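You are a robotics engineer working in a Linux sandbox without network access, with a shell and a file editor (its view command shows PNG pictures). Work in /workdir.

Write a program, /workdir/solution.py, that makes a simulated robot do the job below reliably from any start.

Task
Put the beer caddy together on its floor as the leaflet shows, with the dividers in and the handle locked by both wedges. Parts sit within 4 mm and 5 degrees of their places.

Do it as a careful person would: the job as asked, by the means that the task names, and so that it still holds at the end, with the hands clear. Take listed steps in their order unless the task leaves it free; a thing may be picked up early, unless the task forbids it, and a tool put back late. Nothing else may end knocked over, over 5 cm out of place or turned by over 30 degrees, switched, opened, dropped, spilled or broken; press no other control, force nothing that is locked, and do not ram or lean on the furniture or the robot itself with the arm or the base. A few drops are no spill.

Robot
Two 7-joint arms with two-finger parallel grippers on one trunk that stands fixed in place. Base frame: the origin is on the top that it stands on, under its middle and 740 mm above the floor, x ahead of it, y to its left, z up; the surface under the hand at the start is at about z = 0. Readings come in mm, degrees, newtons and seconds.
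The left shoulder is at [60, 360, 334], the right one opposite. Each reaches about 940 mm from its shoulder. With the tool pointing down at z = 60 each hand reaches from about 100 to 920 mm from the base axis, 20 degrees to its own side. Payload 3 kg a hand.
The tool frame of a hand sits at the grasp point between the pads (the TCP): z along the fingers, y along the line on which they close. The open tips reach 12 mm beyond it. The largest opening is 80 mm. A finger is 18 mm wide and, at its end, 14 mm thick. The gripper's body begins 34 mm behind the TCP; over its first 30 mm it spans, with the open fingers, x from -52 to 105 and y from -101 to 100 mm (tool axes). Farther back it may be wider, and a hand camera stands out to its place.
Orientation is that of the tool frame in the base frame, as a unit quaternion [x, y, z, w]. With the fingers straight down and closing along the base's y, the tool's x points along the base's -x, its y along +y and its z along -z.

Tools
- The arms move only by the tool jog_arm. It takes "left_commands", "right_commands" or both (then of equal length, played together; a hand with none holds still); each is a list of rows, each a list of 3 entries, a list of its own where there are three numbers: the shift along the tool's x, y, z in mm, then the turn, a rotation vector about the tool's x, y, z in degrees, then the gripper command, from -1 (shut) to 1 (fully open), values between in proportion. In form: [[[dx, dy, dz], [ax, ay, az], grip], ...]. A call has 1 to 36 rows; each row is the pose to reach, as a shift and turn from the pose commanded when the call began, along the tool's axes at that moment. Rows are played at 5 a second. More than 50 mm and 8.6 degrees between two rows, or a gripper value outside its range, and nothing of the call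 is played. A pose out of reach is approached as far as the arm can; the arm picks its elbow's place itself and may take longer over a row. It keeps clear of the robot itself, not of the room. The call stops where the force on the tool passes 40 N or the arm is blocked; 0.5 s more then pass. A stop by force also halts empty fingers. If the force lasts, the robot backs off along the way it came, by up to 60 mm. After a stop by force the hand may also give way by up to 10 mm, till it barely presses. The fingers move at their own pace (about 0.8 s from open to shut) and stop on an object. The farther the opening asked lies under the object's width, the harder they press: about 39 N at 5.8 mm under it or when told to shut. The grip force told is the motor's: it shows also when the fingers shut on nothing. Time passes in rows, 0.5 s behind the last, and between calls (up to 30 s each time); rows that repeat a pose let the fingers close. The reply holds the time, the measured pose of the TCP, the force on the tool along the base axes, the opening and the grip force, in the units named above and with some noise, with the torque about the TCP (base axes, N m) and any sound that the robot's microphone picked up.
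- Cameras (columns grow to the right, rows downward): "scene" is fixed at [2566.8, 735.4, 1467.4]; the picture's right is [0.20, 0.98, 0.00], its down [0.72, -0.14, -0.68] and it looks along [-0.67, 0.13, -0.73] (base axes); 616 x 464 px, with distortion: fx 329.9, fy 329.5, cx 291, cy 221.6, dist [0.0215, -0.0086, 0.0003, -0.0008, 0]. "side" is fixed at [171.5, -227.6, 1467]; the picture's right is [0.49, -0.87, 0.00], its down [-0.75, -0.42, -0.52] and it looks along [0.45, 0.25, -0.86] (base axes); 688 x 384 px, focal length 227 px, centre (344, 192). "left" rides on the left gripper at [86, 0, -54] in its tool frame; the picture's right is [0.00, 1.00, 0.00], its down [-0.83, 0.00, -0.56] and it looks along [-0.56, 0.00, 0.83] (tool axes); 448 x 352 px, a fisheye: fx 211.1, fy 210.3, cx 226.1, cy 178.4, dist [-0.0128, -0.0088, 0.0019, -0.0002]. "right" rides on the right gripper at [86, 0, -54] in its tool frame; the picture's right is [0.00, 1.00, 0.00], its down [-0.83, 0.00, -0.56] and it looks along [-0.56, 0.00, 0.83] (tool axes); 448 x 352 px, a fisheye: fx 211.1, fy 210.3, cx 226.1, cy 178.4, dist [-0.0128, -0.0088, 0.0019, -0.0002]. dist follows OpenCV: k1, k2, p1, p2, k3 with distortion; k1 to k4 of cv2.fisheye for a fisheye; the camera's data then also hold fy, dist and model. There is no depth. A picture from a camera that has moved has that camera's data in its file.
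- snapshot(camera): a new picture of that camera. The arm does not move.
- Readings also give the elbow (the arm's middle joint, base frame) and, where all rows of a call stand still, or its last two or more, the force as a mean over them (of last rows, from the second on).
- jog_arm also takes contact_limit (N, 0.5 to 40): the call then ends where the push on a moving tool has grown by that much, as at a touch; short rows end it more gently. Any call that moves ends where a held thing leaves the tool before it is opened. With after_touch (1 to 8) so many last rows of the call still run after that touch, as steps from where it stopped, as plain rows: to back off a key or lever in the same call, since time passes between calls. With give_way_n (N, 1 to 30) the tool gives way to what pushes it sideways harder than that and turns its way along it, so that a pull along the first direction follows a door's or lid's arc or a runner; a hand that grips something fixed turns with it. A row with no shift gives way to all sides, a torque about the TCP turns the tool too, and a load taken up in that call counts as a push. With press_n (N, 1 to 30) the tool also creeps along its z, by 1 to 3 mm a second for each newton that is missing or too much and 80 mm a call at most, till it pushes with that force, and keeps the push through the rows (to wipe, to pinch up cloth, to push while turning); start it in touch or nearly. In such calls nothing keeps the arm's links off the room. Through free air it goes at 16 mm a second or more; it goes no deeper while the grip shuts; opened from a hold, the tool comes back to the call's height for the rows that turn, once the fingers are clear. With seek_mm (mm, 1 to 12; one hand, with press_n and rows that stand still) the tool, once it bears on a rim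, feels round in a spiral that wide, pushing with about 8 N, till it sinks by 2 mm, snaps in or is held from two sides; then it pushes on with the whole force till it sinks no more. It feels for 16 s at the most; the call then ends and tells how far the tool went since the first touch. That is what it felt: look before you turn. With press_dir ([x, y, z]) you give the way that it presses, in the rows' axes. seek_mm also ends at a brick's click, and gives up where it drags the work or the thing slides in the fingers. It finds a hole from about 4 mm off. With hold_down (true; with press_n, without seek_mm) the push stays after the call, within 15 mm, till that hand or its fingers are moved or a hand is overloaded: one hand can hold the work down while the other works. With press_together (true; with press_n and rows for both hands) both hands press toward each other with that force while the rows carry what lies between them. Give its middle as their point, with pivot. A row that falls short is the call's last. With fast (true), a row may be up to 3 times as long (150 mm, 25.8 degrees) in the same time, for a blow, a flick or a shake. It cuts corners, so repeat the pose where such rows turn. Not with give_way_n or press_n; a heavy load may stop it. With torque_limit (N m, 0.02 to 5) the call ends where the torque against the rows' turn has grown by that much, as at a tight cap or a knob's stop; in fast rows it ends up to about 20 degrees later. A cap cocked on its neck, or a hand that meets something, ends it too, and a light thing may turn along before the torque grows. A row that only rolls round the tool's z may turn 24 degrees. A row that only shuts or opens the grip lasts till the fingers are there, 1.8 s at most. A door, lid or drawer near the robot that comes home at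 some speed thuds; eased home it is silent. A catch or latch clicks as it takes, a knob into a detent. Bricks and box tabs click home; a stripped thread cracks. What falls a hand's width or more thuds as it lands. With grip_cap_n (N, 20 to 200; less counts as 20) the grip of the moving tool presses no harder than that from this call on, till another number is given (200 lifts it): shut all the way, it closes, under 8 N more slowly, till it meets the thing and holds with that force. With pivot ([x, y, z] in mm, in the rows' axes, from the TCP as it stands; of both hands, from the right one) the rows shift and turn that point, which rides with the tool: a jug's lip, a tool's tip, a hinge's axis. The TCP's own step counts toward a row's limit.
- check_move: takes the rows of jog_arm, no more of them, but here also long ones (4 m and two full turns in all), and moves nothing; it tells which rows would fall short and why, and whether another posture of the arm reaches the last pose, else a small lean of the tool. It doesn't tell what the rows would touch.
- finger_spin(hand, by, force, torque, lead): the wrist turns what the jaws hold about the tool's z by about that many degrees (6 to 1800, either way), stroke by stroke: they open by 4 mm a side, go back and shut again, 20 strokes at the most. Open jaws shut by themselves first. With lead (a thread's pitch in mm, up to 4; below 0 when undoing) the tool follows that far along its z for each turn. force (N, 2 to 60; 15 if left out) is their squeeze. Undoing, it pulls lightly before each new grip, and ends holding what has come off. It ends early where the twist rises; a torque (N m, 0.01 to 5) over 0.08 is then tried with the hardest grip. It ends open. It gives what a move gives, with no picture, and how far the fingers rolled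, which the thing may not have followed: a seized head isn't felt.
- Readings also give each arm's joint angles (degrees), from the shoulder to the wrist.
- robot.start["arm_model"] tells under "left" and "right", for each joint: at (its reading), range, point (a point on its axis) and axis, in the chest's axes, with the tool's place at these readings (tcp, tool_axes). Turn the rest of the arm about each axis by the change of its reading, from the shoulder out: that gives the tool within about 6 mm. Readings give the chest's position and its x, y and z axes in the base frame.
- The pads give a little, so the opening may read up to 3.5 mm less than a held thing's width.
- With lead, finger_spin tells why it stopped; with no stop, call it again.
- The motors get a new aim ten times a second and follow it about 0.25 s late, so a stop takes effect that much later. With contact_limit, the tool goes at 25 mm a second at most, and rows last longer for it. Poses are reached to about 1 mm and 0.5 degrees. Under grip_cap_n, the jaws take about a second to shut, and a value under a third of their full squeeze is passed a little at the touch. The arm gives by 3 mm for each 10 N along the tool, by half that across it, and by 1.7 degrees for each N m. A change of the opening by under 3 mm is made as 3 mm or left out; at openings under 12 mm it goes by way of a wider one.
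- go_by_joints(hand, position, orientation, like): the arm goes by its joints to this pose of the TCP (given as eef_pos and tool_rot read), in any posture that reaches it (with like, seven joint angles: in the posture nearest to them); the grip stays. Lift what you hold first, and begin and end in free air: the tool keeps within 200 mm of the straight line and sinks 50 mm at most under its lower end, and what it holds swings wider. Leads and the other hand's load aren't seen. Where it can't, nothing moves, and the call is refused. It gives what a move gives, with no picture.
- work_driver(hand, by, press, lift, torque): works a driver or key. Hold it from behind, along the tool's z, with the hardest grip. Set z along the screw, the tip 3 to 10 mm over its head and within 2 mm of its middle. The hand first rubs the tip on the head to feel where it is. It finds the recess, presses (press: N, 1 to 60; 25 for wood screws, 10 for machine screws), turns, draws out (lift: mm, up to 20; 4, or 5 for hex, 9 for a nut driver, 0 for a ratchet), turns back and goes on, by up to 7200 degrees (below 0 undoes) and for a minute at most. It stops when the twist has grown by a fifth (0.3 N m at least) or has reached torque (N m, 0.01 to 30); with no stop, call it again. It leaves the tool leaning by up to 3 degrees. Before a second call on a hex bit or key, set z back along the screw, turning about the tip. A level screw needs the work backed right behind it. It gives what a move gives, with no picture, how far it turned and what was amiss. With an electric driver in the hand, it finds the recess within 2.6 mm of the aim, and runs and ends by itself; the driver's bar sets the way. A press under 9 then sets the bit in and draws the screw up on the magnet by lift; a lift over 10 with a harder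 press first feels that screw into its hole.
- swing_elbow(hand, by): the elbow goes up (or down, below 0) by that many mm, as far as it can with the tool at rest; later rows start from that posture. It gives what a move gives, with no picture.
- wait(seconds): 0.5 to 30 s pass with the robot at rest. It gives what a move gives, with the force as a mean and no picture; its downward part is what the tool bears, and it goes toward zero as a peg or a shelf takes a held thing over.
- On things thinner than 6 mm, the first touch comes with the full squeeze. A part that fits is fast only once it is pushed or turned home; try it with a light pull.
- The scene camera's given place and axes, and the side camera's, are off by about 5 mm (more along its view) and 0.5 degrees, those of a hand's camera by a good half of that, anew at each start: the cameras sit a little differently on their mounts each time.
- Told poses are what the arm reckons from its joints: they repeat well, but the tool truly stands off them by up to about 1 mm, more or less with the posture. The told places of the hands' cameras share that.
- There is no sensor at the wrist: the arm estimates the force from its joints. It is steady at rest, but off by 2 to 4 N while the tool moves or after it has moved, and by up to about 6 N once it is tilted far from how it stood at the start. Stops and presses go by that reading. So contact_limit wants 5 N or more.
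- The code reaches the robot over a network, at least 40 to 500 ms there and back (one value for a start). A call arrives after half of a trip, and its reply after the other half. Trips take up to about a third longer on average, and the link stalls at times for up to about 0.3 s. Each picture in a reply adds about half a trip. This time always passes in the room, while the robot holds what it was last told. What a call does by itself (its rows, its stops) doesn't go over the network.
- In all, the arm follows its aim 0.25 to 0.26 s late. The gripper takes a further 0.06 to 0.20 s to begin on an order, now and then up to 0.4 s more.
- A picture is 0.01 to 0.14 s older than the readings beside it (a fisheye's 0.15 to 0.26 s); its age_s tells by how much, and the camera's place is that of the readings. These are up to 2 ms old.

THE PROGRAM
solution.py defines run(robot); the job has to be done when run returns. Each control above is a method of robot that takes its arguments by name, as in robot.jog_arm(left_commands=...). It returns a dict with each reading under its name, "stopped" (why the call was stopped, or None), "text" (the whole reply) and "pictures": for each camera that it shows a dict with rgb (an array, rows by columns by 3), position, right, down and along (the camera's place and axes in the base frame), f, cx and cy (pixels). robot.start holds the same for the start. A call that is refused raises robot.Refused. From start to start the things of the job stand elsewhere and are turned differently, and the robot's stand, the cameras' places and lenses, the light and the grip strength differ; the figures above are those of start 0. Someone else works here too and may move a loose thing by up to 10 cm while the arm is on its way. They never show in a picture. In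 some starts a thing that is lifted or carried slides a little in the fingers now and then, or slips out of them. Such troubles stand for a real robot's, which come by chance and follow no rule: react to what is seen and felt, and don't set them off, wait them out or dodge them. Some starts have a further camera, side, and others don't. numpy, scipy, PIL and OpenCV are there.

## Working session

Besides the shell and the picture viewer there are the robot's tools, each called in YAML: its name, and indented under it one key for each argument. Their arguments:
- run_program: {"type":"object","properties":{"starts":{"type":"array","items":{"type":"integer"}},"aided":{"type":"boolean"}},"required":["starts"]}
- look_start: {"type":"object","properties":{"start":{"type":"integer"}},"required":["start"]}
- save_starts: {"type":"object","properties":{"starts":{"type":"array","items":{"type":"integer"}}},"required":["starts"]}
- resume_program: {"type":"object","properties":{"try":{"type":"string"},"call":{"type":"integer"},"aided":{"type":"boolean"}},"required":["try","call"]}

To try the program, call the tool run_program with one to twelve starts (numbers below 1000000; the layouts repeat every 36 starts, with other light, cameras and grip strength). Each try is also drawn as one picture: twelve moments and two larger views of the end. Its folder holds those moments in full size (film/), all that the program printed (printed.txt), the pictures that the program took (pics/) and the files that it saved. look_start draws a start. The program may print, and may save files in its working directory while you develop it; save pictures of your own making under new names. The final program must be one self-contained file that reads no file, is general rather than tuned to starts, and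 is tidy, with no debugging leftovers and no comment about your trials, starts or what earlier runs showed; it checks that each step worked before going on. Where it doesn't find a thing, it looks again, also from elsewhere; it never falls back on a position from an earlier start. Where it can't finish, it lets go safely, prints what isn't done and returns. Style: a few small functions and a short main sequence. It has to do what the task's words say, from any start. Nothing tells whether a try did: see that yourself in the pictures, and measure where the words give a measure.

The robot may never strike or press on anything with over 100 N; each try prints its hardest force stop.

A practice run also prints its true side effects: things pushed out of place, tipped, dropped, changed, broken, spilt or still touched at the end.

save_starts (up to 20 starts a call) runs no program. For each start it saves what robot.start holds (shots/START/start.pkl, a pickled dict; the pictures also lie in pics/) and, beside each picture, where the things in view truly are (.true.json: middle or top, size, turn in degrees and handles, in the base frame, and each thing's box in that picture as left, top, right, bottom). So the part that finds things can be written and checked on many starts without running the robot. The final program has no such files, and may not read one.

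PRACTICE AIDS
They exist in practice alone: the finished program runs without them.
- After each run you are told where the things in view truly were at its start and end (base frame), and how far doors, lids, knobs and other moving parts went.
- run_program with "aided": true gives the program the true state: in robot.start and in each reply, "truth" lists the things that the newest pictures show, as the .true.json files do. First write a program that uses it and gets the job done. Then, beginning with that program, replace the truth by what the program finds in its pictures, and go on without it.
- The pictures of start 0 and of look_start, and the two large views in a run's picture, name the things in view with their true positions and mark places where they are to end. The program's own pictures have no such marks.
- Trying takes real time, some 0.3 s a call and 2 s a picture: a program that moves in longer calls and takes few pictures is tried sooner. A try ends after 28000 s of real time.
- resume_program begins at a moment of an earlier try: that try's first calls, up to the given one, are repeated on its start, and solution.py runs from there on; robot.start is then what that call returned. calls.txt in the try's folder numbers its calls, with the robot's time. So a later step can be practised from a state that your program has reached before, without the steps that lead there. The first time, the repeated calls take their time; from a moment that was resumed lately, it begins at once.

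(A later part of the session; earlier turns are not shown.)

```bash
cd /workdir && cat src/a_geometry.py src/g_main.py src/x_dev.py build.py
```

```text
"""Builds the slotted beer caddy with two arms, in the order of its leaflet.

Parts are found and measured by fitting their outlines to the hand cameras' pictures.
One hand carries a part while the other one watches it go in. Units are mm and degrees.
"""
from collections import namedtuple
from contextlib import suppress
from functools import cache, cached_property
from itertools import product

import cv2
import numpy as np
from scipy.ndimage import distance_transform_edt, gaussian_filter, gaussian_filter1d
from scipy.sparse.csgraph import dijkstra
from scipy.spatial.distance import cdist
from scipy.spatial.transform import Rotation


class Trouble(Exception):
    """A step did not work."""


# ---------------------------------------------------------------- poses (4 x 4 matrices)

def frame(x=0.0, y=0.0, z=0.0, rx=0.0, ry=0.0, rz=0.0):
    """A shift, then turns about z, y and x; arrays give a stack of poses."""
    values = np.stack(np.broadcast_arrays(x, y, z, rx, ry, rz), -1).astype(float)
    return rigid(Rotation.from_euler("xyz", values[..., 3:], degrees=True).as_matrix(), values[..., :3])


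def rigid(axes, place):
    pose = np.zeros(np.shape(place)[:-1] + (4, 4))
    pose[..., :3, :3], pose[..., :3, 3], pose[..., 3, 3] = axes, place, 1
    return pose


def from_step(step):
    """The pose for a shift and a rotation vector."""
    step = np.array(step, float)
    return rigid(Rotation.from_rotvec(step[..., 3:], degrees=True).as_matrix(), step[..., :3])


def to_step(start, end):
    """The shift and rotation vector from one pose to another, in the axes of the first."""
    change = inv(start) @ end
    turn = Rotation.from_matrix(change[..., :3, :3]).as_rotvec(degrees=True)
    return np.concatenate([change[..., :3, 3], turn], -1)


def apart(start, end):
    """The distance and the angle between poses."""
    step = to_step(start, end)
    return norm(step[..., :3]), norm(step[..., 3:])


def between(start, end, mm, degrees):
    """Poses on the straight way to end, at most that far from each other."""
    distance, angle = apart(start, end)
    count = int(max(1, np.ceil(distance / mm), np.ceil(angle / degrees)))
    return start @ from_step(np.arange(1, count + 1)[:, None] / count * to_step(start, end))


def combinations(*values):
    """Every combination of the values, as one array for each."""
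    return np.array(list(product(*values))).T


def inv(pose):
    return np.linalg.inv(pose)


def norm(vectors):
    return np.sqrt(np.einsum("...k,...k", vectors, vectors))


def unit(vectors):
    return vectors / (norm(vectors)[..., None] + 1e-12)


def nearest_axis(vector):
    return np.trunc(vector / np.abs(vector).max())


def turned(pose, vectors):
    return vectors @ np.swapaxes(pose[..., :3, :3], -1, -2)


def placed(pose, points):
    return turned(pose, points) + pose[..., None, :3, 3]


# ---------------------------------------------------------------- shapes

HALF_TURNS = frame(rx=[0, 0, 180, 180], rz=[0, 180, 0, 180])
FLIP = HALF_TURNS[1]


class Shape:
    """A board: a counter-clockwise outline, drawn out along one axis, with holes and grooves."""
    CELL, RIM, GROOVE, EASED = 0.25, 12, 6, 0.22

    def __init__(self, outline, thickness, axis=1, holes=(), grooves=()):
        self.outline, self.half = np.array(outline, float), thickness / 2
        self.holes = [np.array(hole, float)[::-1] for hole in holes]
        self.grooves = [np.array(groove, float)[::-1] for groove in grooves]
        self.axes = np.eye(3)[[k for k in range(3) if k != axis] + [axis]]
        self.low = np.r_[self.outline.min(0), -self.half] @ self.axes
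        self.high = np.r_[self.outline.max(0), self.half] @ self.axes
        self.corner = self.outline.min(0) - self.RIM
        self.solid_map = self.distance_map([self.outline] + self.holes)
        self.groove_map = self.distance_map(self.grooves) if grooves else None
        self.points, self.along, self.face, self.side, self.across = self.edge_samples()
        self.core = self.points - 4 * self.side - 2 * self.face
        self.skin = self.skin_samples()
        self.twins = np.array([turn for turn in HALF_TURNS if self.alike(turn)])

    def alike(self, turn):
        return self.distance(placed(turn, self.points)).max() < 1

    def distance_map(self, polygons):
        size = ((np.ptp(self.outline, axis=0) + 2 * self.RIM) / self.CELL).astype(int)
        mask = np.zeros(size[::-1], np.uint8)
        cv2.fillPoly(mask, [np.round((p - self.corner) / self.CELL).astype(np.int32) for p in polygons], 1)
        outside, inside = (cv2.distanceTransform(m, cv2.DIST_L2, 5) for m in (1 - mask, mask))
        return (outside - np.maximum(inside - 1, 0)) * self.CELL

    def distance(self, points):
        """Signed distance from the surface, below zero inside."""
        local = points @ self.axes.T
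        cell = (local[..., :2] - self.corner) / self.CELL
        within = np.clip(cell, 0, np.array(self.solid_map.shape[::-1]) - 1)
        column, row = np.moveaxis(np.round(within).astype(int), -1, 0)
        flat = self.solid_map[row, column] + norm(cell - within) * self.CELL
        deep = np.abs(local[..., 2]) - self.half
        distance = np.where((flat > 0) & (deep > 0), np.hypot(flat, deep), np.maximum(flat, deep))
        if self.groove_map is None:
            return distance
        return np.maximum(distance, np.minimum(-self.groove_map[row, column], local[..., 2] - self.half + self.GROOVE))

    def edge_samples(self):
        """Points on the convex edges: direction, both faces' normals and the way across the narrow face."""
        rings = [(p, (1, -1), 2 * self.half) for p in [self.outline] + self.holes]
        rings += [(p, (1,), self.GROOVE) for p in self.grooves]
        up, rows = np.array([0, 0, 1.0]), []
        for polygon, signs, depth in rings:
            corners = np.c_[polygon, np.zeros(len(polygon))]
            for before, a, b in zip(np.roll(corners, 1, 0), corners, np.roll(corners, -1, 0)):
                along, last = unit(b - a), unit(a - before)
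                out, count = np.cross(along, up), int(round(norm(b - a) ** 0.8 / 2.2 - 0.6))
                for k, sign in product(range(count), signs):
                    point = a + (b - a) * (k + 0.75) / (count + 0.5) + sign * self.half * up
                    rows.append((point, along, sign * up, out, -sign * depth * up))
                if np.cross(last, along)[2] > 0.6 and len(signs) == 2:
                    rows += [(a + k * (self.half - 2) * up, up, np.cross(last, up), out, 0 * up) for k in (-0.6, -0.2, 0.2, 0.6)]
        rows = np.array(rows) @ self.axes
        rows[:, 0] -= self.EASED * (rows[:, 2] + rows[:, 3])
        real = self.distance(rows[:, 0] - 0.5 * (rows[:, 2] + rows[:, 3])) < 0
        return rows[real].transpose(1, 0, 2)

    def skin_samples(self):
        """Points all over the surface, so close along the edges that no board passes between them unnoticed."""
        rim = np.concatenate([np.linspace(a, b, int(norm(b - a) / 8) + 1, endpoint=False)
                              for a, b in zip(self.outline, np.roll(self.outline, -1, 0))])
        grid = combinations(*map(np.arange, self.outline.min(0), self.outline.max(0), (16, 16))).T
        grid = grid[self.distance(grid @ self.axes[:2]) < -2]
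        layers = [(np.r_[rim, grid], level) for level in (-self.half, self.half)]
        layers += [(np.r_[self.outline, rim[k % 4::4]], level)
                   for k, level in enumerate(np.linspace(-self.half, self.half, int(self.half / 4) + 2)[1:-1])]
        return np.concatenate([flat @ self.axes[:2] + level * self.axes[2] for flat, level in layers])


def box(u0, u1, v0, v1, bevel=0.0):
    if not bevel:
        return [(u0, v0), (u1, v0), (u1, v1), (u0, v1)]
    return [(u0, v0 + bevel), (u0 + bevel, v0), (u1 - bevel, v0), (u1, v0 + bevel),
            (u1, v1 - bevel), (u1 - bevel, v1), (u0 + bevel, v1), (u0, v1 - bevel)]


def mirrored(half):
    """A whole outline from its right half, listed from the bottom up."""
    return list(half) + [(-u, v) for u, v in half[::-1]]


FLOOR = Shape(box(-128, 128, -83, 83), 18, axis=2, grooves=[box(-97.9, 97.9, -2.9, 2.9)],
              holes=[box(u - 6.4, u + 6.4, v - 15.4, v + 15.4) for u in (-108, 108) for v in (-36, 36)])
PANEL = Shape([(-83, -125), (-51, -125), (-51, -140), (-49, -142), (-23, -142), (-21, -140), (-21, -125),
               (21, -125), (21, -140), (23, -142), (49, -142), (51, -140), (51, -125), (83, -125),
               (83, -10), (79.8, 20), (66.5, 68), (56.5, 93), (43.2, 116.5), (30.5, 129.5), (10, 141), (2, 142),
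               (-7, 141), (-25.5, 130), (-31, 122), (-33.5, 104), (-32, 97), (-26, 87), (-14, 77), (5, 72), (9, 67),
               (12.3, 55), (11.3, 45), (4, 35.5), (-7, 24), (-39, 8.2), (-78, -5.8), (-83, -9)], 12,
              holes=[box(-10.5, 10.5, 100, 119)], grooves=[box(u - 5, u + 5, -150, 150) for u in (-71.5, 71.5)])
SLAT = Shape(mirrored([(79.5, -14), (86.5, -19), (105, -19), (107.3, -16.5),
                       (107.3, 16.5), (105, 19), (86.5, 19), (79.5, 14)]), 9)
LONG = Shape(mirrored([(97.5, -48), (97.5, 48), (39.9, 48), (36.9, 45), (36.9, 3), (31.1, 3), (31.1, 45), (28.1, 48)]), 5)
SHORT = Shape(mirrored([(2.9, 0), (2.9, -45), (66, -45), (66, 45)]), 5)
HANDLE = Shape(box(-140.8, 140.8, -10, 10, 3.5), 18, axis=2, holes=[box(u - 7.8, u + 7.8, -4.5, 4.5) for u in (-120.8, 120.8)])
WEDGE = Shape([(-10.5, -31), (-9.5, -32), (-3.5, -32), (2.9, -1.5), (10.5, -1.5), (10.5, 26.7), (5.3, 32), (-10.5, 32)], 8)
LEAFLET = Shape(box(-210, 210, -148.5, 148.5), 3)
LEAFLET.core = np.array([(153, 0, 40), (70, 0, 45), (-35, 0, 40), (-150, 0, 45), (-55, 0, -90), (-153, 0, -85)])

FINGER = Shape([(0, -8), (10, -22), (10, -36), (27, -36), (27, -20), (15, 0), (14, 12), (0, 12)], 20, axis=0)
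PALM = Shape([(-31, -108), (31, -108), (26, -70), (21, -40), (17, -34), (-17, -34), (-21, -40), (-26, -70)], 204)
BLOCK = Shape(box(-53, -20, -84, -42), 38)
WRIST = Shape(box(-50, 50, -250, -108), 100)
CAMERA = Shape([(30, -98), (92, -85), (111, -67), (98, -48), (79, -58), (76, -70), (30, -88)], 26)


class Body:
    """A shape at a pose in the base frame."""

    def __init__(self, shape, pose):
        self.shape, self.pose = shape, pose

    @property
    def place(self):
        return self.pose[:3, 3]

    @property
    def skin(self):
        return placed(self.pose, self.shape.skin)

    @property
    def fallen(self):
        return abs(self.pose[2, 2]) < 0.7

    def distance(self, points):
        return self.shape.distance((points - self.place) @ self.pose[:3, :3])

    def hides(self, eye, points, margin):
        """Which of the points cannot be seen from the eye because of this body."""
        start = (points - self.place) @ self.pose[:3, :3]
        way = (eye - points) @ self.pose[:3, :3] + 1e-9
        a, b = (self.shape.low - margin - start) / way, (self.shape.high + margin - start) / way
        enter, leave = np.minimum(a, b).max(1).clip(0), np.maximum(a, b).min(1).clip(None, 1)
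        hidden = enter < leave
        steps = np.linspace(enter[hidden], leave[hidden], 22)[1:-1, :, None]
        hidden[hidden] = (self.shape.distance(start[hidden] + steps * way[hidden]) < margin).any(0)
        return hidden


def hand_bodies(tool, opening):
    fingers = [Body(FINGER, tool @ frame(rz=turn) @ frame(y=opening / 2)) for turn in (0, 180)]
    return fingers + [Body(shape, tool) for shape in (PALM, BLOCK, CAMERA)]



def run(robot):
    job, to_do = Job(robot), list(STEPS)
    try:
        job.retry(job.survey)
        job.mount(LAY_READY)
        while to_do:
            job.mount(to_do[0])
            to_do.pop(0)
        job.retry(job.centre_handle)
    except (Trouble, robot.Refused) as trouble:
        print(f"Stopped because {trouble}. Not done: {', '.join(step.name for step in to_do) or 'centring the handle'}.")
    for action in (job.set_down, job.withdraw):
        with suppress(Trouble, robot.Refused):
            action()


import pickle, time, traceback, os
np.set_printoptions(suppress=True, precision=1, linewidth=200, floatmode='fixed')
SHAPES = dict(FLOOR=FLOOR, LEAFLET=LEAFLET, PANEL=PANEL, SLAT=SLAT, LONG=LONG, SHORT=SHORT, HANDLE=HANDLE, WEDGE=WEDGE)
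NAME = {v: k for k, v in SHAPES.items()}
def state(job):
    return dict(scene=[(NAME[b.shape], b.pose, b in job.built) for b in job.scene], homes={job.scene.index(b): p for b, p in job.homes.items()},
        arms={a.side: dict(mount=a.mount.pose, aim=a.aim, tool=a.tool, width=a.width, joints=a.joints, opening=a.opening, grip=a.grip, load=job.scene.index(a.load) if a.load in job.scene else None) for a in job.arms})
def restore(job, st):
    for n, p, built in st['scene']:
        b = Body(SHAPES[n], np.array(p)); job.scene.append(b)
        if built: job.built.append(b)
        if n == 'FLOOR': job.floor = b
    job.homes.update({job.scene[k]: p for k, p in st['homes'].items()})
    for a in job.arms:
        d = st['arms'][a.side]; a.mount.pose = np.array(d['mount']); a.opening = d['opening']; a.aim = np.array(d['aim'])
        if d['load'] is not None: a.load = job.scene[d['load']]; a.grip = np.array(d['grip'])
class Spy:
    def __init__(s, robot): s.robot = robot; s.start = robot.start; s.Refused = robot.Refused; s.log = []; s.job = None
    def __getattr__(s, name):
        def call(**kw):
            e = dict(name=name, kw=kw, state=state(s.job), where=[f.name for f in traceback.extract_stack()[-6:-1]]); s.log.append(e)
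            try: r = getattr(s.robot, name)(**kw)
            except s.Refused as x: print('REFUSED', name, x); e['refused'] = str(x); raise
            e['reply'] = r; s.clock = r.get('clock', getattr(s, '__dict__').get('clock'))
            extra = [l for l in r['text'].split('\n') if l and not l.startswith(('left', 'right', 'head pan', 'chest', 'clock', 'hardest', 'stops so'))] if name != 'snapshot' else []
            if extra: print('  #%d' % len(s.log), ' '.join(extra)[:230])
            return r
        return call
_run, _init, _mount, _survey = run, Job.__init__, Job.mount, Job.survey
def run(robot):
    spy = Spy(robot); marks = {}
    def init(job, r):
        _init(job, r); spy.job = job
    def mount(job, step):
        k = next((k for k, s in enumerate(STEPS) if s is step), -1)
        if k in SKIP.get(round(robot.start['left_eef_pos'][0]), ()) or k >= LAST or RESUME and k < FIRST: return
        if k < 0: print('\nFOUND', [(NAME[b.shape], *b.place.round(1).tolist()) for b in job.scene])
        print(f'== step {k} {step.name} call {len(spy.log)} clock {spy.__dict__.get("clock")} cpu {time.process_time():.0f}'); marks[k] = (sum('reply' in e for e in spy.log), state(job))
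        _mount(job, step)
    Job.__init__, Job.mount = init, mount
    if RESUME: Job.survey = lambda job: restore(job, pickle.loads(RESUME))
    try: _run(spy)
    except Exception: print('CRASH', traceback.format_exc()[-900:])
    pickle.dump(dict(log=spy.log, marks=marks), open('log.pkl', 'wb'))
    print('cpu', round(time.process_time()), '\n' + '-' * 2048)
SKIP = {}
import sys,glob,pickle
first,last=int(sys.argv[1]),int(sys.argv[2]); res=None
if len(sys.argv)>3:
    m=pickle.load(open(f'runs/{sys.argv[3]}/log.pkl','rb'))['marks'][first]; res=pickle.dumps(m[1]); print('resume at own call',m[0])
s=''.join(open(f).read() for f in sorted(glob.glob('src/[a-w]_*.py')))+open('src/x_dev.py').read()+f'FIRST,LAST,RESUME={first},{last},{res!r}\n'
compile(s,'solution.py','exec'); open('solution.py','w').write(s)
```

```bash
cd /workdir && cat src/d_arms.py src/e_plan.py
```

```text
# ---------------------------------------------------------------- arms

CAMERA_IN_TOOL = frame(86, 0, -54, ry=-34.2) @ frame(rz=90)
WIDE = 80
FAR = 35
MARGIN = 25
WALL_BEHIND_FLOOR = 370
DETOURS = [(50, 0, 0), (120, 0, 0), (0, 0, 35), (0, 0, 70), (0, 0, 160), (0, 0, 300), (0, 100, 100), (150, 80, 150), (0, 220, 200)]
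PARKED = combinations((0, 20), [-40], [0], (105, 85), [0], [60], [-45]).T


def gaps(points, bodies, radii=0):
    """For each row of points or balls: its least distance from the bodies, as far as that is below FAR."""
    reach, axes = FAR + float(np.max(radii)), points.reshape(-1, 3).T.astype(np.float32, order="C")
    gap = np.full(axes.shape[1], reach)
    for body in bodies:
        skin = body.skin.T.astype(np.float32, order="C")
        near = np.flatnonzero(((axes > (skin - reach).min(1, keepdims=True)) & (axes < (skin + reach).max(1, keepdims=True))).all(0))
        if len(near):
            gap[near] = np.minimum(gap[near], body.distance(axes[:, near].T))
    return (gap.reshape(points.shape[:2]) - radii).min(1)


def bounds(points, bodies, radii=0):
    """For each row of points or balls: its least distance from the bodies, the table, the trunk and the wall."""
    x, y, z = np.moveaxis(points, -1, 0)
    wall = [y - body.place[1] + WALL_BEHIND_FLOOR for body in bodies if body.shape is FLOOR]
    shoulders = np.maximum(np.hypot(x - 60, np.minimum(np.abs(y) - 290, 0)) - 68, z - 450) + 1000 * np.any(radii)
    fixed = np.min([z, np.hypot(x + z / 6, y) - 55, shoulders, *wall], 0) - radii
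    return np.minimum(fixed.min(1), gaps(points, bodies, radii))


def clearance(points, centres, radii, bodies):
    return np.minimum(bounds(points, bodies), bounds(centres, bodies, radii))


@cache
def hand_skin(opening):
    return np.concatenate([body.skin for body in hand_bodies(np.eye(4), opening)])


class Arm:
    """One arm: its readings, what it holds, and its moves."""

    def __init__(self, robot, side, scene):
        self.robot, self.side, self.scene, self.other = robot, side, scene, None
        self.chain, self.mount = Chain(robot.start, side), Mount()
        self.sign = np.sign(self.chain.shoulder[1])
        self.opening, self.load, self.grip, self.failures = WIDE, None, None, 0
        self.read(robot.start)
        self.aim = self.tool

    def told(self, reply):
        return rigid(Rotation.from_quat(reply[f"{self.side}_tool_rot"]).as_matrix(), reply[f"{self.side}_eef_pos"])

    def read(self, reply):
        self.tool = self.told(reply)
        self.joints = np.array(reply[f"{self.side}_joint angles"])
        self.force = np.array(reply[f"{self.side}_contact_force"])
        self.width = reply[f"{self.side}_grip_width"]
        if self.load and self.width < 1:
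            self.load = None
            raise Trouble("the part slipped out of the fingers")
        if self.load:
            self.load.pose = self.tool @ self.grip

    def hold(self, part):
        """From now on the part rides with the hand, as it lies now."""
        self.load, self.grip = part, inv(self.tool) @ part.pose

    def varied(self, costs):
        """Costs, shuffled the more the more often the step has failed, so that it is tried in another way."""
        return costs + 1.5 * self.failures * np.random.default_rng(self.failures).random(len(costs))

    def settle(self):
        """Waits till the pictures show the arms at rest."""
        reply = self.robot.wait(seconds=0.5)
        self.read(reply)
        self.other.read(reply)

    def look(self):
        picture = self.robot.snapshot(camera=self.side)["pictures"][self.side]
        return View(picture, self.mount, [Body(WRIST, self.other.tool)] + hand_bodies(self.tool, self.width) + hand_bodies(self.other.tool, self.other.width))

    def jog(self, tools, **options):
        """Plays tool poses as rows; False if the robot stopped on the way."""
        for rows in np.array_split(tools, len(tools) // 20 + 1):
            commands = [[step[:3], step[3:], 2 * self.opening / WIDE - 1] for step in to_step(self.aim, rows).tolist()]
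            reply = self.robot.jog_arm(**{f"{self.side}_commands": commands}, **options)
            way = np.concatenate([between(a, b, 0.1, 0.1) for a, b in zip([self.aim, *rows], rows)])
            off = norm(way[:, :3, 3] - reply[f"{self.side}_eef_pos"])
            self.aim = way[off.argmin() if reply["stopped"] or off[-1] > 10 else -1]
            self.read(reply)
            if off[-1] > 10 and not reply["stopped"] or reply["stopped"] and (not options or off.min() > 3):
                self.aim = self.tool
            if reply["stopped"] or off[-1] > 10:
                return False
        return True

    def move(self, *tools, stride=20, **options):
        """Goes straight from pose to pose, so many mm a row."""
        return self.jog(np.concatenate([between(a, b, stride, min(stride, 7)) for a, b in zip([self.aim, *tools], tools)]), **options)

    def fingers(self, opening):
        self.opening = opening
        if opening:
            self.load = None
        self.move(self.aim)

    def swing(self, joints):
        """Goes to a posture, all joints in step; a way that bends far is done in halves."""
        way = np.linspace(self.joints, joints, 11)
        tools = self.chain.forward(way)[0]
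        places, short = tools[:, :3, 3], np.abs(joints - self.joints).max() < 12
        straight = norm(places - np.linspace(*places[::10], 11)).max() < 120 and places[:, 2].min() > places[::10, 2].min() - 30
        if (straight or short) and self.go_by_joints(tools[-1], joints):
            if np.abs(joints - self.joints).max() > 45:
                self.go_by_joints(tools[0], way[0])
                raise Trouble(f"the {self.side} arm took another posture")
        elif not short:
            self.swing(way[5])
            self.swing(joints)
        elif not self.move(tools[-1]):
            raise Trouble(f"the {self.side} arm may not go there")

    def go_by_joints(self, tool, joints):
        """False if the robot refuses."""
        try:
            reply = self.robot.go_by_joints(hand=self.side, position=tool[:3, 3].tolist(), like=joints.tolist(),
                                            orientation=Rotation.from_matrix(tool[:3, :3]).as_quat().tolist())
        except self.robot.Refused:
            return False
        arrived = max(apart(tool, self.told(reply))) < 5
        self.aim = tool if arrived else self.told(reply)
        self.read(reply)
        if not arrived:
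            raise Trouble(f"the {self.side} arm was stopped on its way")
        return True

    def extent(self, joints):
        """For rows of joint angles: points on the hand and its load, and the centres and radii of the arm's balls."""
        skin = hand_skin(round(self.width))
        skin = np.r_[skin, placed(self.grip, self.load.shape.skin)] if self.load else skin
        return placed(self.chain.forward(joints)[0], skin), *self.chain.balls(joints)

    def elbow_room(self, joints, postures):
        """For rows of joint angles: the least distance from the other arm in any of its postures."""
        points, centres, radii = self.extent(joints)
        radii = radii - MARGIN * (norm(centres[0] - self.chain.shoulder) < 110)
        hands = [body for tool in self.other.chain.forward(postures)[0] for body in hand_bodies(tool, self.other.width)]
        return np.min([gaps(points, hands), gaps(centres, hands, radii),
                       self.other.chain.distance(postures, points[:, ::5]),
                       self.other.chain.distance(postures, centres, radii)], 0)

    def room(self, joints, avoid=()):
        """For rows of joint angles: the free space round the arm; the other one counts as it stands and in these postures."""
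        return np.minimum(clearance(*self.extent(joints), [body for body in self.scene if body is not self.load]),
                          self.elbow_room(joints, np.array([self.other.joints, *avoid])))

    def collides(self, tools, bodies):
        """Whether the hand or the arm would touch the bodies at any of these poses close by."""
        centres, radii = self.chain.balls(self.chain.solve(tools, self.joints)[0])
        return min(*gaps(placed(tools, hand_skin(round(self.width))), bodies), *gaps(centres, bodies, radii)) < -2

    def route(self, goal, margin=MARGIN):
        """The quickest clear chain of postures that ends in the goal; empty if there is none."""
        ends = np.array([self.joints, goal])
        tight = self.room(ends)
        if tight[1] <= 0:
            return []

        def roomy(joints):
            return self.room(joints) >= np.minimum(tight - 0.2 * np.abs(tight) - 2 + np.abs(joints[:, None] - ends) @ SWEEP / 60, margin).min(1)

        def clear(a, b):
            way = np.linspace(a, b, int(np.abs(a - b) @ SWEEP / 20) + 2)
            return roomy(way[::5]).all() and roomy(way).all()

        if clear(*ends):
            return ends[1:]
        nodes = self.stations(ends)
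        nodes = np.r_[ends, nodes[roomy(nodes)]]
        times, checked = np.abs(nodes[:, None] - nodes).max(2) + 30, set()
        for _ in range(300):
            before, path = dijkstra(times, indices=1, return_predecessors=True)[1], [0]
            while before[path[-1]] >= 0:
                path.append(before[path[-1]])
            legs = [leg for leg in zip(path, path[1:]) if leg not in checked]
            if not path[1:]:
                break
            if not legs:
                return nodes[path[1:]]
            checked.add(legs[0])
            if not clear(*nodes[list(legs[0])]):
                times[legs[0]] = times[legs[0][::-1]] = 0
        return self.route(goal, 10) if margin > 10 else []

    def stations(self, ends):
        """Postures round the way between two: with the hand higher up, drawn back or anyhow."""
        way = np.linspace(*ends, 5).repeat(len(DETOURS), 0)
        tools = self.chain.forward(way)[0]
        back, near, up = np.tile(DETOURS, (5, 1)).T
        tools[:, :3, 3] += near[:, None] * unit((self.chain.shoulder - tools[:, :3, 3]) * (1, 1, 0))
        found = self.chain.solve(frame(z=up) @ tools @ frame(z=-back), way)[0]
        found = np.r_[found, np.random.default_rng(0).normal(found.repeat(2, 0), 15)]
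        return found[(self.chain.spare(found).min(1) > 4) & (self.chain.strain(found) < 2)]

    def go(self, goal):
        """Goes to a posture; False if there is no clear way."""
        route = self.route(goal)
        for joints in route:
            self.swing(joints)
        return len(route) > 0

    def travel(self, goal, then=()):
        """Goes to a posture; the other arm first makes way if it is near that one or those that are to follow."""
        postures = np.array([goal, *then])
        crowded = self.elbow_room(np.r_[postures, np.linspace(self.joints, goal, 6)[1:]], self.other.joints[None]).min() < MARGIN
        if crowded or not self.go(goal):
            self.other.make_way(postures)
            if not self.go(goal):
                raise Trouble(f"there is no clear way for the {self.side} arm")

    def reach(self, postures, costs=0, avoid=()):
        """Goes to the best of the postures that leaves room, also for those postures of the other arm; False if there is none."""
        costs = costs + self.chain.strain(postures) + np.abs(postures - self.joints).max(1, initial=0) / 300
        failed = []
        for goal in postures[np.argsort(self.varied(costs))]:
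            if all(np.abs(goal - other).max() > 30 for other in failed) and self.room(goal[None], avoid)[0] > MARGIN:
                if self.go(goal):
                    return True
                failed.append(goal)
        return False

    def park(self, avoid=()):
        return self.reach(np.r_[PARKED, np.where(np.arange(7) < 6, PARKED, self.joints)], avoid=avoid)

    def make_way(self, avoid=()):
        """Parks if the hand is empty; the other arm goes first if it shuts this one in."""
        if not self.load and not self.park(avoid):
            self.other.park()
            self.park(avoid)

    def face(self, pose, target, distance, sides, slant, lowest=0, avoid=(), rolls=(0,)):
        """Turns the camera on a target in the pose's axes, as nearly as it can from one of those sides and that slant from the vertical."""
        scale, side, lean, roll = combinations((0.85, 1, 1.2, 1.5), np.min(sides) + np.arange(0, 360, 20), range(-30, 16, 15), rolls)
        turn = np.abs((side[:, None] - sides + 180) % 360 - 180).min(1)
        tools = pose @ frame(*target, rx=180, rz=side) @ frame(ry=-slant - lean) @ frame(z=-distance * scale, rz=90 + roll)
        bodies = self.scene + [Body(shape, self.other.tool) for shape in (PALM, WRIST)]
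        hidden = np.any([body.hides(pose[:3] @ (*target, 1), tools[:, :3, 3], -1) for body in bodies if body is not self.other.load], 0)
        tools = tools @ inv(CAMERA_IN_TOOL)
        high = placed(tools, hand_skin(WIDE))[..., 2].min(1) > lowest
        index, postures = self.chain.postures(tools[high])
        return self.reach(postures, ((4 * np.log(scale)) ** 2 + (turn / 30) ** 2 + (lean / 14) ** 2 + 12 * hidden)[high][index], avoid)


# ---------------------------------------------------------------- grasps

def grasps(places, tilts, rolls=(0,), turn=0, stance=frame()):
    """Tool poses on a part and their costs, from places (x, z, cost) and tilts in and out of the part's plane."""
    rows = [(*place, *rest) for place, *rest in product(places, tilts, rolls, (0, 180))]
    x, z, cost, tilt, roll, side = np.array(rows).T
    poses = inv(stance) @ frame(x, 0, z, rx=roll, rz=turn) @ frame(ry=tilt) @ frame(rx=180, rz=side)
    return poses, cost + (tilt / 40) ** 2 + np.abs(roll) / 3


def joined(*choices):
    return [np.concatenate(part) for part in zip(*choices)]


def both(*values):
    return [sign * value for value in values for sign in ((1, -1) if value else (1,))]


GRASPS = {
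    PANEL: grasps([(8, 128, 0)], both(0, 10, 20, 30, 38)),
    SLAT: grasps([(x, 6, abs(x) / 60) for x in both(0, 29, 64)] + [(x, 12, 4) for x in both(95)],
                 both(0, 8, 16, 25, 35, 45), both(0, 8, 16)),
    LONG: grasps([(x, z, abs(x) / 60 + z / 8 - 4) for x in both(0, 9, 18, 52, 85) for z in (38, 43)], both(0, 4, 8, 12, 16, 25)),
    SHORT: grasps([(x, 36, 0) for x in both(55)], both(0, 10, 20, 28, 34, 40), both(0, 6, 12, 18, 23, 28, 33)),
    HANDLE: grasps([(x, z, z / 4 + abs(x) / 100) for x in both(20, 105, 129) for z in (6, 10)], both(0, 15, 25, 35, 45)),
    WEDGE: joined(grasps([(0, 17, 0)], both(0, 4, 8, 12, 16, 19, 22, 26), turn=90), grasps([(-5.5, 19, 0)], [0], stance=frame(rx=180))),
}
PRESSES = {
    PANEL: grasps([(2, 159, 0)], both(0, 10)),
    SLAT: grasps([(x, 31, abs(x) / 10) for x in both(0, 25)], both(0, 10, 16)),
    LONG: grasps([(x, 65, abs(x) / 10) for x in both(0, 9, 18)], both(0, 4, 8, 12)),
    SHORT: grasps([(x, 62, abs(x) / 10) for x in both(0, 12)], both(0, 10), both(0, 8, 16), turn=90),
    WEDGE: grasps([(1, 49, 0)], both(0, 10), both(0, 8), turn=90),
}
MIDDLE = grasps([(x, 6, 0) for x in both(20)], both(0, 15))
FALLEN = grasps([(x, z, z / 4 + abs(x) / 60) for x in both(0, 35, 65, 96) for z in (5, 9, 12)], both(0, 15, 30, 45), stance=frame(rx=90))
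SPARE = {PANEL: 38, SLAT: 13, LONG: 43, SHORT: 29, HANDLE: 8, WEDGE: 13}
BACK = frame(z=-60)
LIFT = frame(z=50)
Hold = namedtuple("Hold", "cost arm part pose grasp joints")


def width(shape, grasp):
    return np.abs(nearest_axis(grasp[:3, 1])) @ (shape.high - shape.low)


def gape(shape, grasp):
    """The opening with which the fingers come to a part and leave it."""
    return width(shape, grasp) + SPARE[shape]


def square(grasps):
    return np.abs(grasps[:, :3, 1]).max(1) > 0.9999


def squared(grasp):
    """The grasp once the pads have turned the part flat between them."""
    closing = grasp[:3, 1]
    return rigid(Rotation.align_vectors([nearest_axis(closing)], [closing])[0].as_matrix() @ grasp[:3, :3], grasp[:3, 3])


def way_back(stops):
    """The axis of the goal that points to where the part comes from."""
    return nearest_axis(stops[0, :3, 3])


def holds(arm, part, pose, stops=None, choice=None, shut=False):
    """The grasps, best first, with which the arm can lift the part from the pose, or bring it there by way of the stops."""
    poses, costs = choice or GRASPS[part.shape]
    if stops is None:
        tools = np.stack([pose @ poses @ BACK, pose @ poses, LIFT @ pose @ poses], 1)
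    else:
        tools = pose @ stops[[0, -2, -1]] @ poses[:, None]
        behind = poses[:, :3, 3] @ way_back(stops) > (part.shape.skin @ way_back(stops)).max() - 40
        in_sight = arm.sign * tools[:, 0, 1, 2] < (0.45 if choice else 0.3)
        costs = np.where(behind & in_sight & (square(poses) | bool(choice)), costs, np.inf)
    skin = hand_skin(0 if shut else gape(part.shape, poses[0]))
    bodies = [body for body in arm.scene if body is not part]
    points = placed(tools[:, 1 if stops is None else 2], skin)
    free = np.isfinite(costs) & (np.minimum(gaps(placed(poses, skin), [Body(part.shape, np.eye(4))]), bounds(points, bodies)) > 0.5)
    index, joints = arm.chain.postures(tools[free, 0], both(0, 20, 45, 70))
    index, chain = np.flatnonzero(free)[index], joints[:, None]
    for k in (1, 2):
        joints, solved = arm.chain.solve(tools[index, k], chain[:, -1])
        index, chain = index[solved], np.concatenate([chain, joints[:, None]], 1)[solved]
    balls = arm.chain.balls(chain.reshape(-1, 7))
    room = clearance(placed(tools[index].reshape(-1, 4, 4), skin[skin[:, 2] < -20]), *balls, bodies)
    room = np.minimum(room, arm.other.chain.distance(PARKED[:1], *balls) - 8).reshape(-1, 3).min(1)
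    costs = arm.varied(costs)[index] + arm.chain.strain(chain.reshape(-1, 7)).reshape(-1, 3).max(1) + 12 / room.clip(0.1)
    best = {}
    for k in np.argsort(costs):
        if room[k] > 2:
            best.setdefault(index[k], Hold(costs[k], arm, part, pose, poses[index[k]], chain[k]))
    return list(best.values())


def as_held(arm):
    """The grasps that equal the one with which the arm holds its load; a wedge in the very fingertips tilts too easily."""
    poses = arm.load.shape.twins @ inv(arm.grip)
    return poses, np.where((poses[:, 2, 3] > 30) & (arm.load.shape is WEDGE), np.inf, 0)


def side_by_side(shape, grasp, others, margin=8):
    """Which of the other grasps leave room beside a hand that holds the part with the first one."""
    hand = hand_bodies(grasp, gape(shape, grasp)) + [Body(WRIST, grasp)]
    return gaps(placed(others, np.r_[hand_skin(gape(shape, grasp)), WRIST.skin]), hand) > margin


def next_grasps(arm, grasp, puts):
    """What the other hand is to grip next, None for nothing, so that this grasp leads to one of the puts; cheapest first."""
    found = []
    for put in puts[:16]:
        shape = put.part.shape
        wanted = shape.twins @ put.grasp
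        if put.arm is not arm:
            found += [(put.cost + 2, other) for other in wanted[side_by_side(shape, grasp, wanted)]]
        elif (np.add(*apart(grasp, wanted)) < 3).any():
            found.append((put.cost, None))
    for put in [] if found else puts[:3]:
        poses, costs = GRASPS[shape]
        poses = (HALF_TURNS[:, None] @ poses[square(poses) & (costs < 4)]).reshape(-1, 4, 4)
        poses = thinned(poses[shape.distance(poses[:, :3, 3]) < 0], 60)
        poses = poses[side_by_side(shape, grasp, poses)]
        for wanted in shape.twins @ put.grasp:
            found += [(put.cost + 6, other) for other in poses[side_by_side(shape, wanted, poses)]]
    return sorted(found, key=lambda choice: choice[0])


def meetings(giver, grasp, centre):
    """Postures of both arms, the best first, in which the other hand can go for the giver's load with that grasp."""
    taker = giver.other
    heading, dip, spin = combinations((-50, -25, 0, 25), (0, 20, 40, 60), range(0, 360, 45))
    parts = frame(rz=taker.sign * (90 + heading)) @ frame(ry=90 + dip) @ frame(rz=spin) @ giver.grip
    parts[:, :3, 3] = centre
    givers, first = giver.chain.postures(parts @ inv(giver.grip))
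    takers, second = taker.chain.postures(parts @ grasp)
    backed, solved = taker.chain.solve(parts[takers] @ grasp @ BACK, second)
    bodies = [body for body in giver.scene if body is not giver.load]
    solved &= clearance(*taker.extent(backed), bodies) > MARGIN
    costs = giver.varied(giver.chain.strain(first))[:, None] + taker.chain.strain(second) + taker.chain.strain(backed)
    pairs = np.argwhere((givers[:, None] == takers) & solved & (clearance(*giver.extent(first), bodies) > MARGIN)[:, None])
    for i, j in sorted(pairs, key=lambda pair: costs[tuple(pair)]):
        if taker.elbow_room(np.array([second[j], backed[j]]), first[[i]]).min() > 8:
            yield first[i], backed[j]
```

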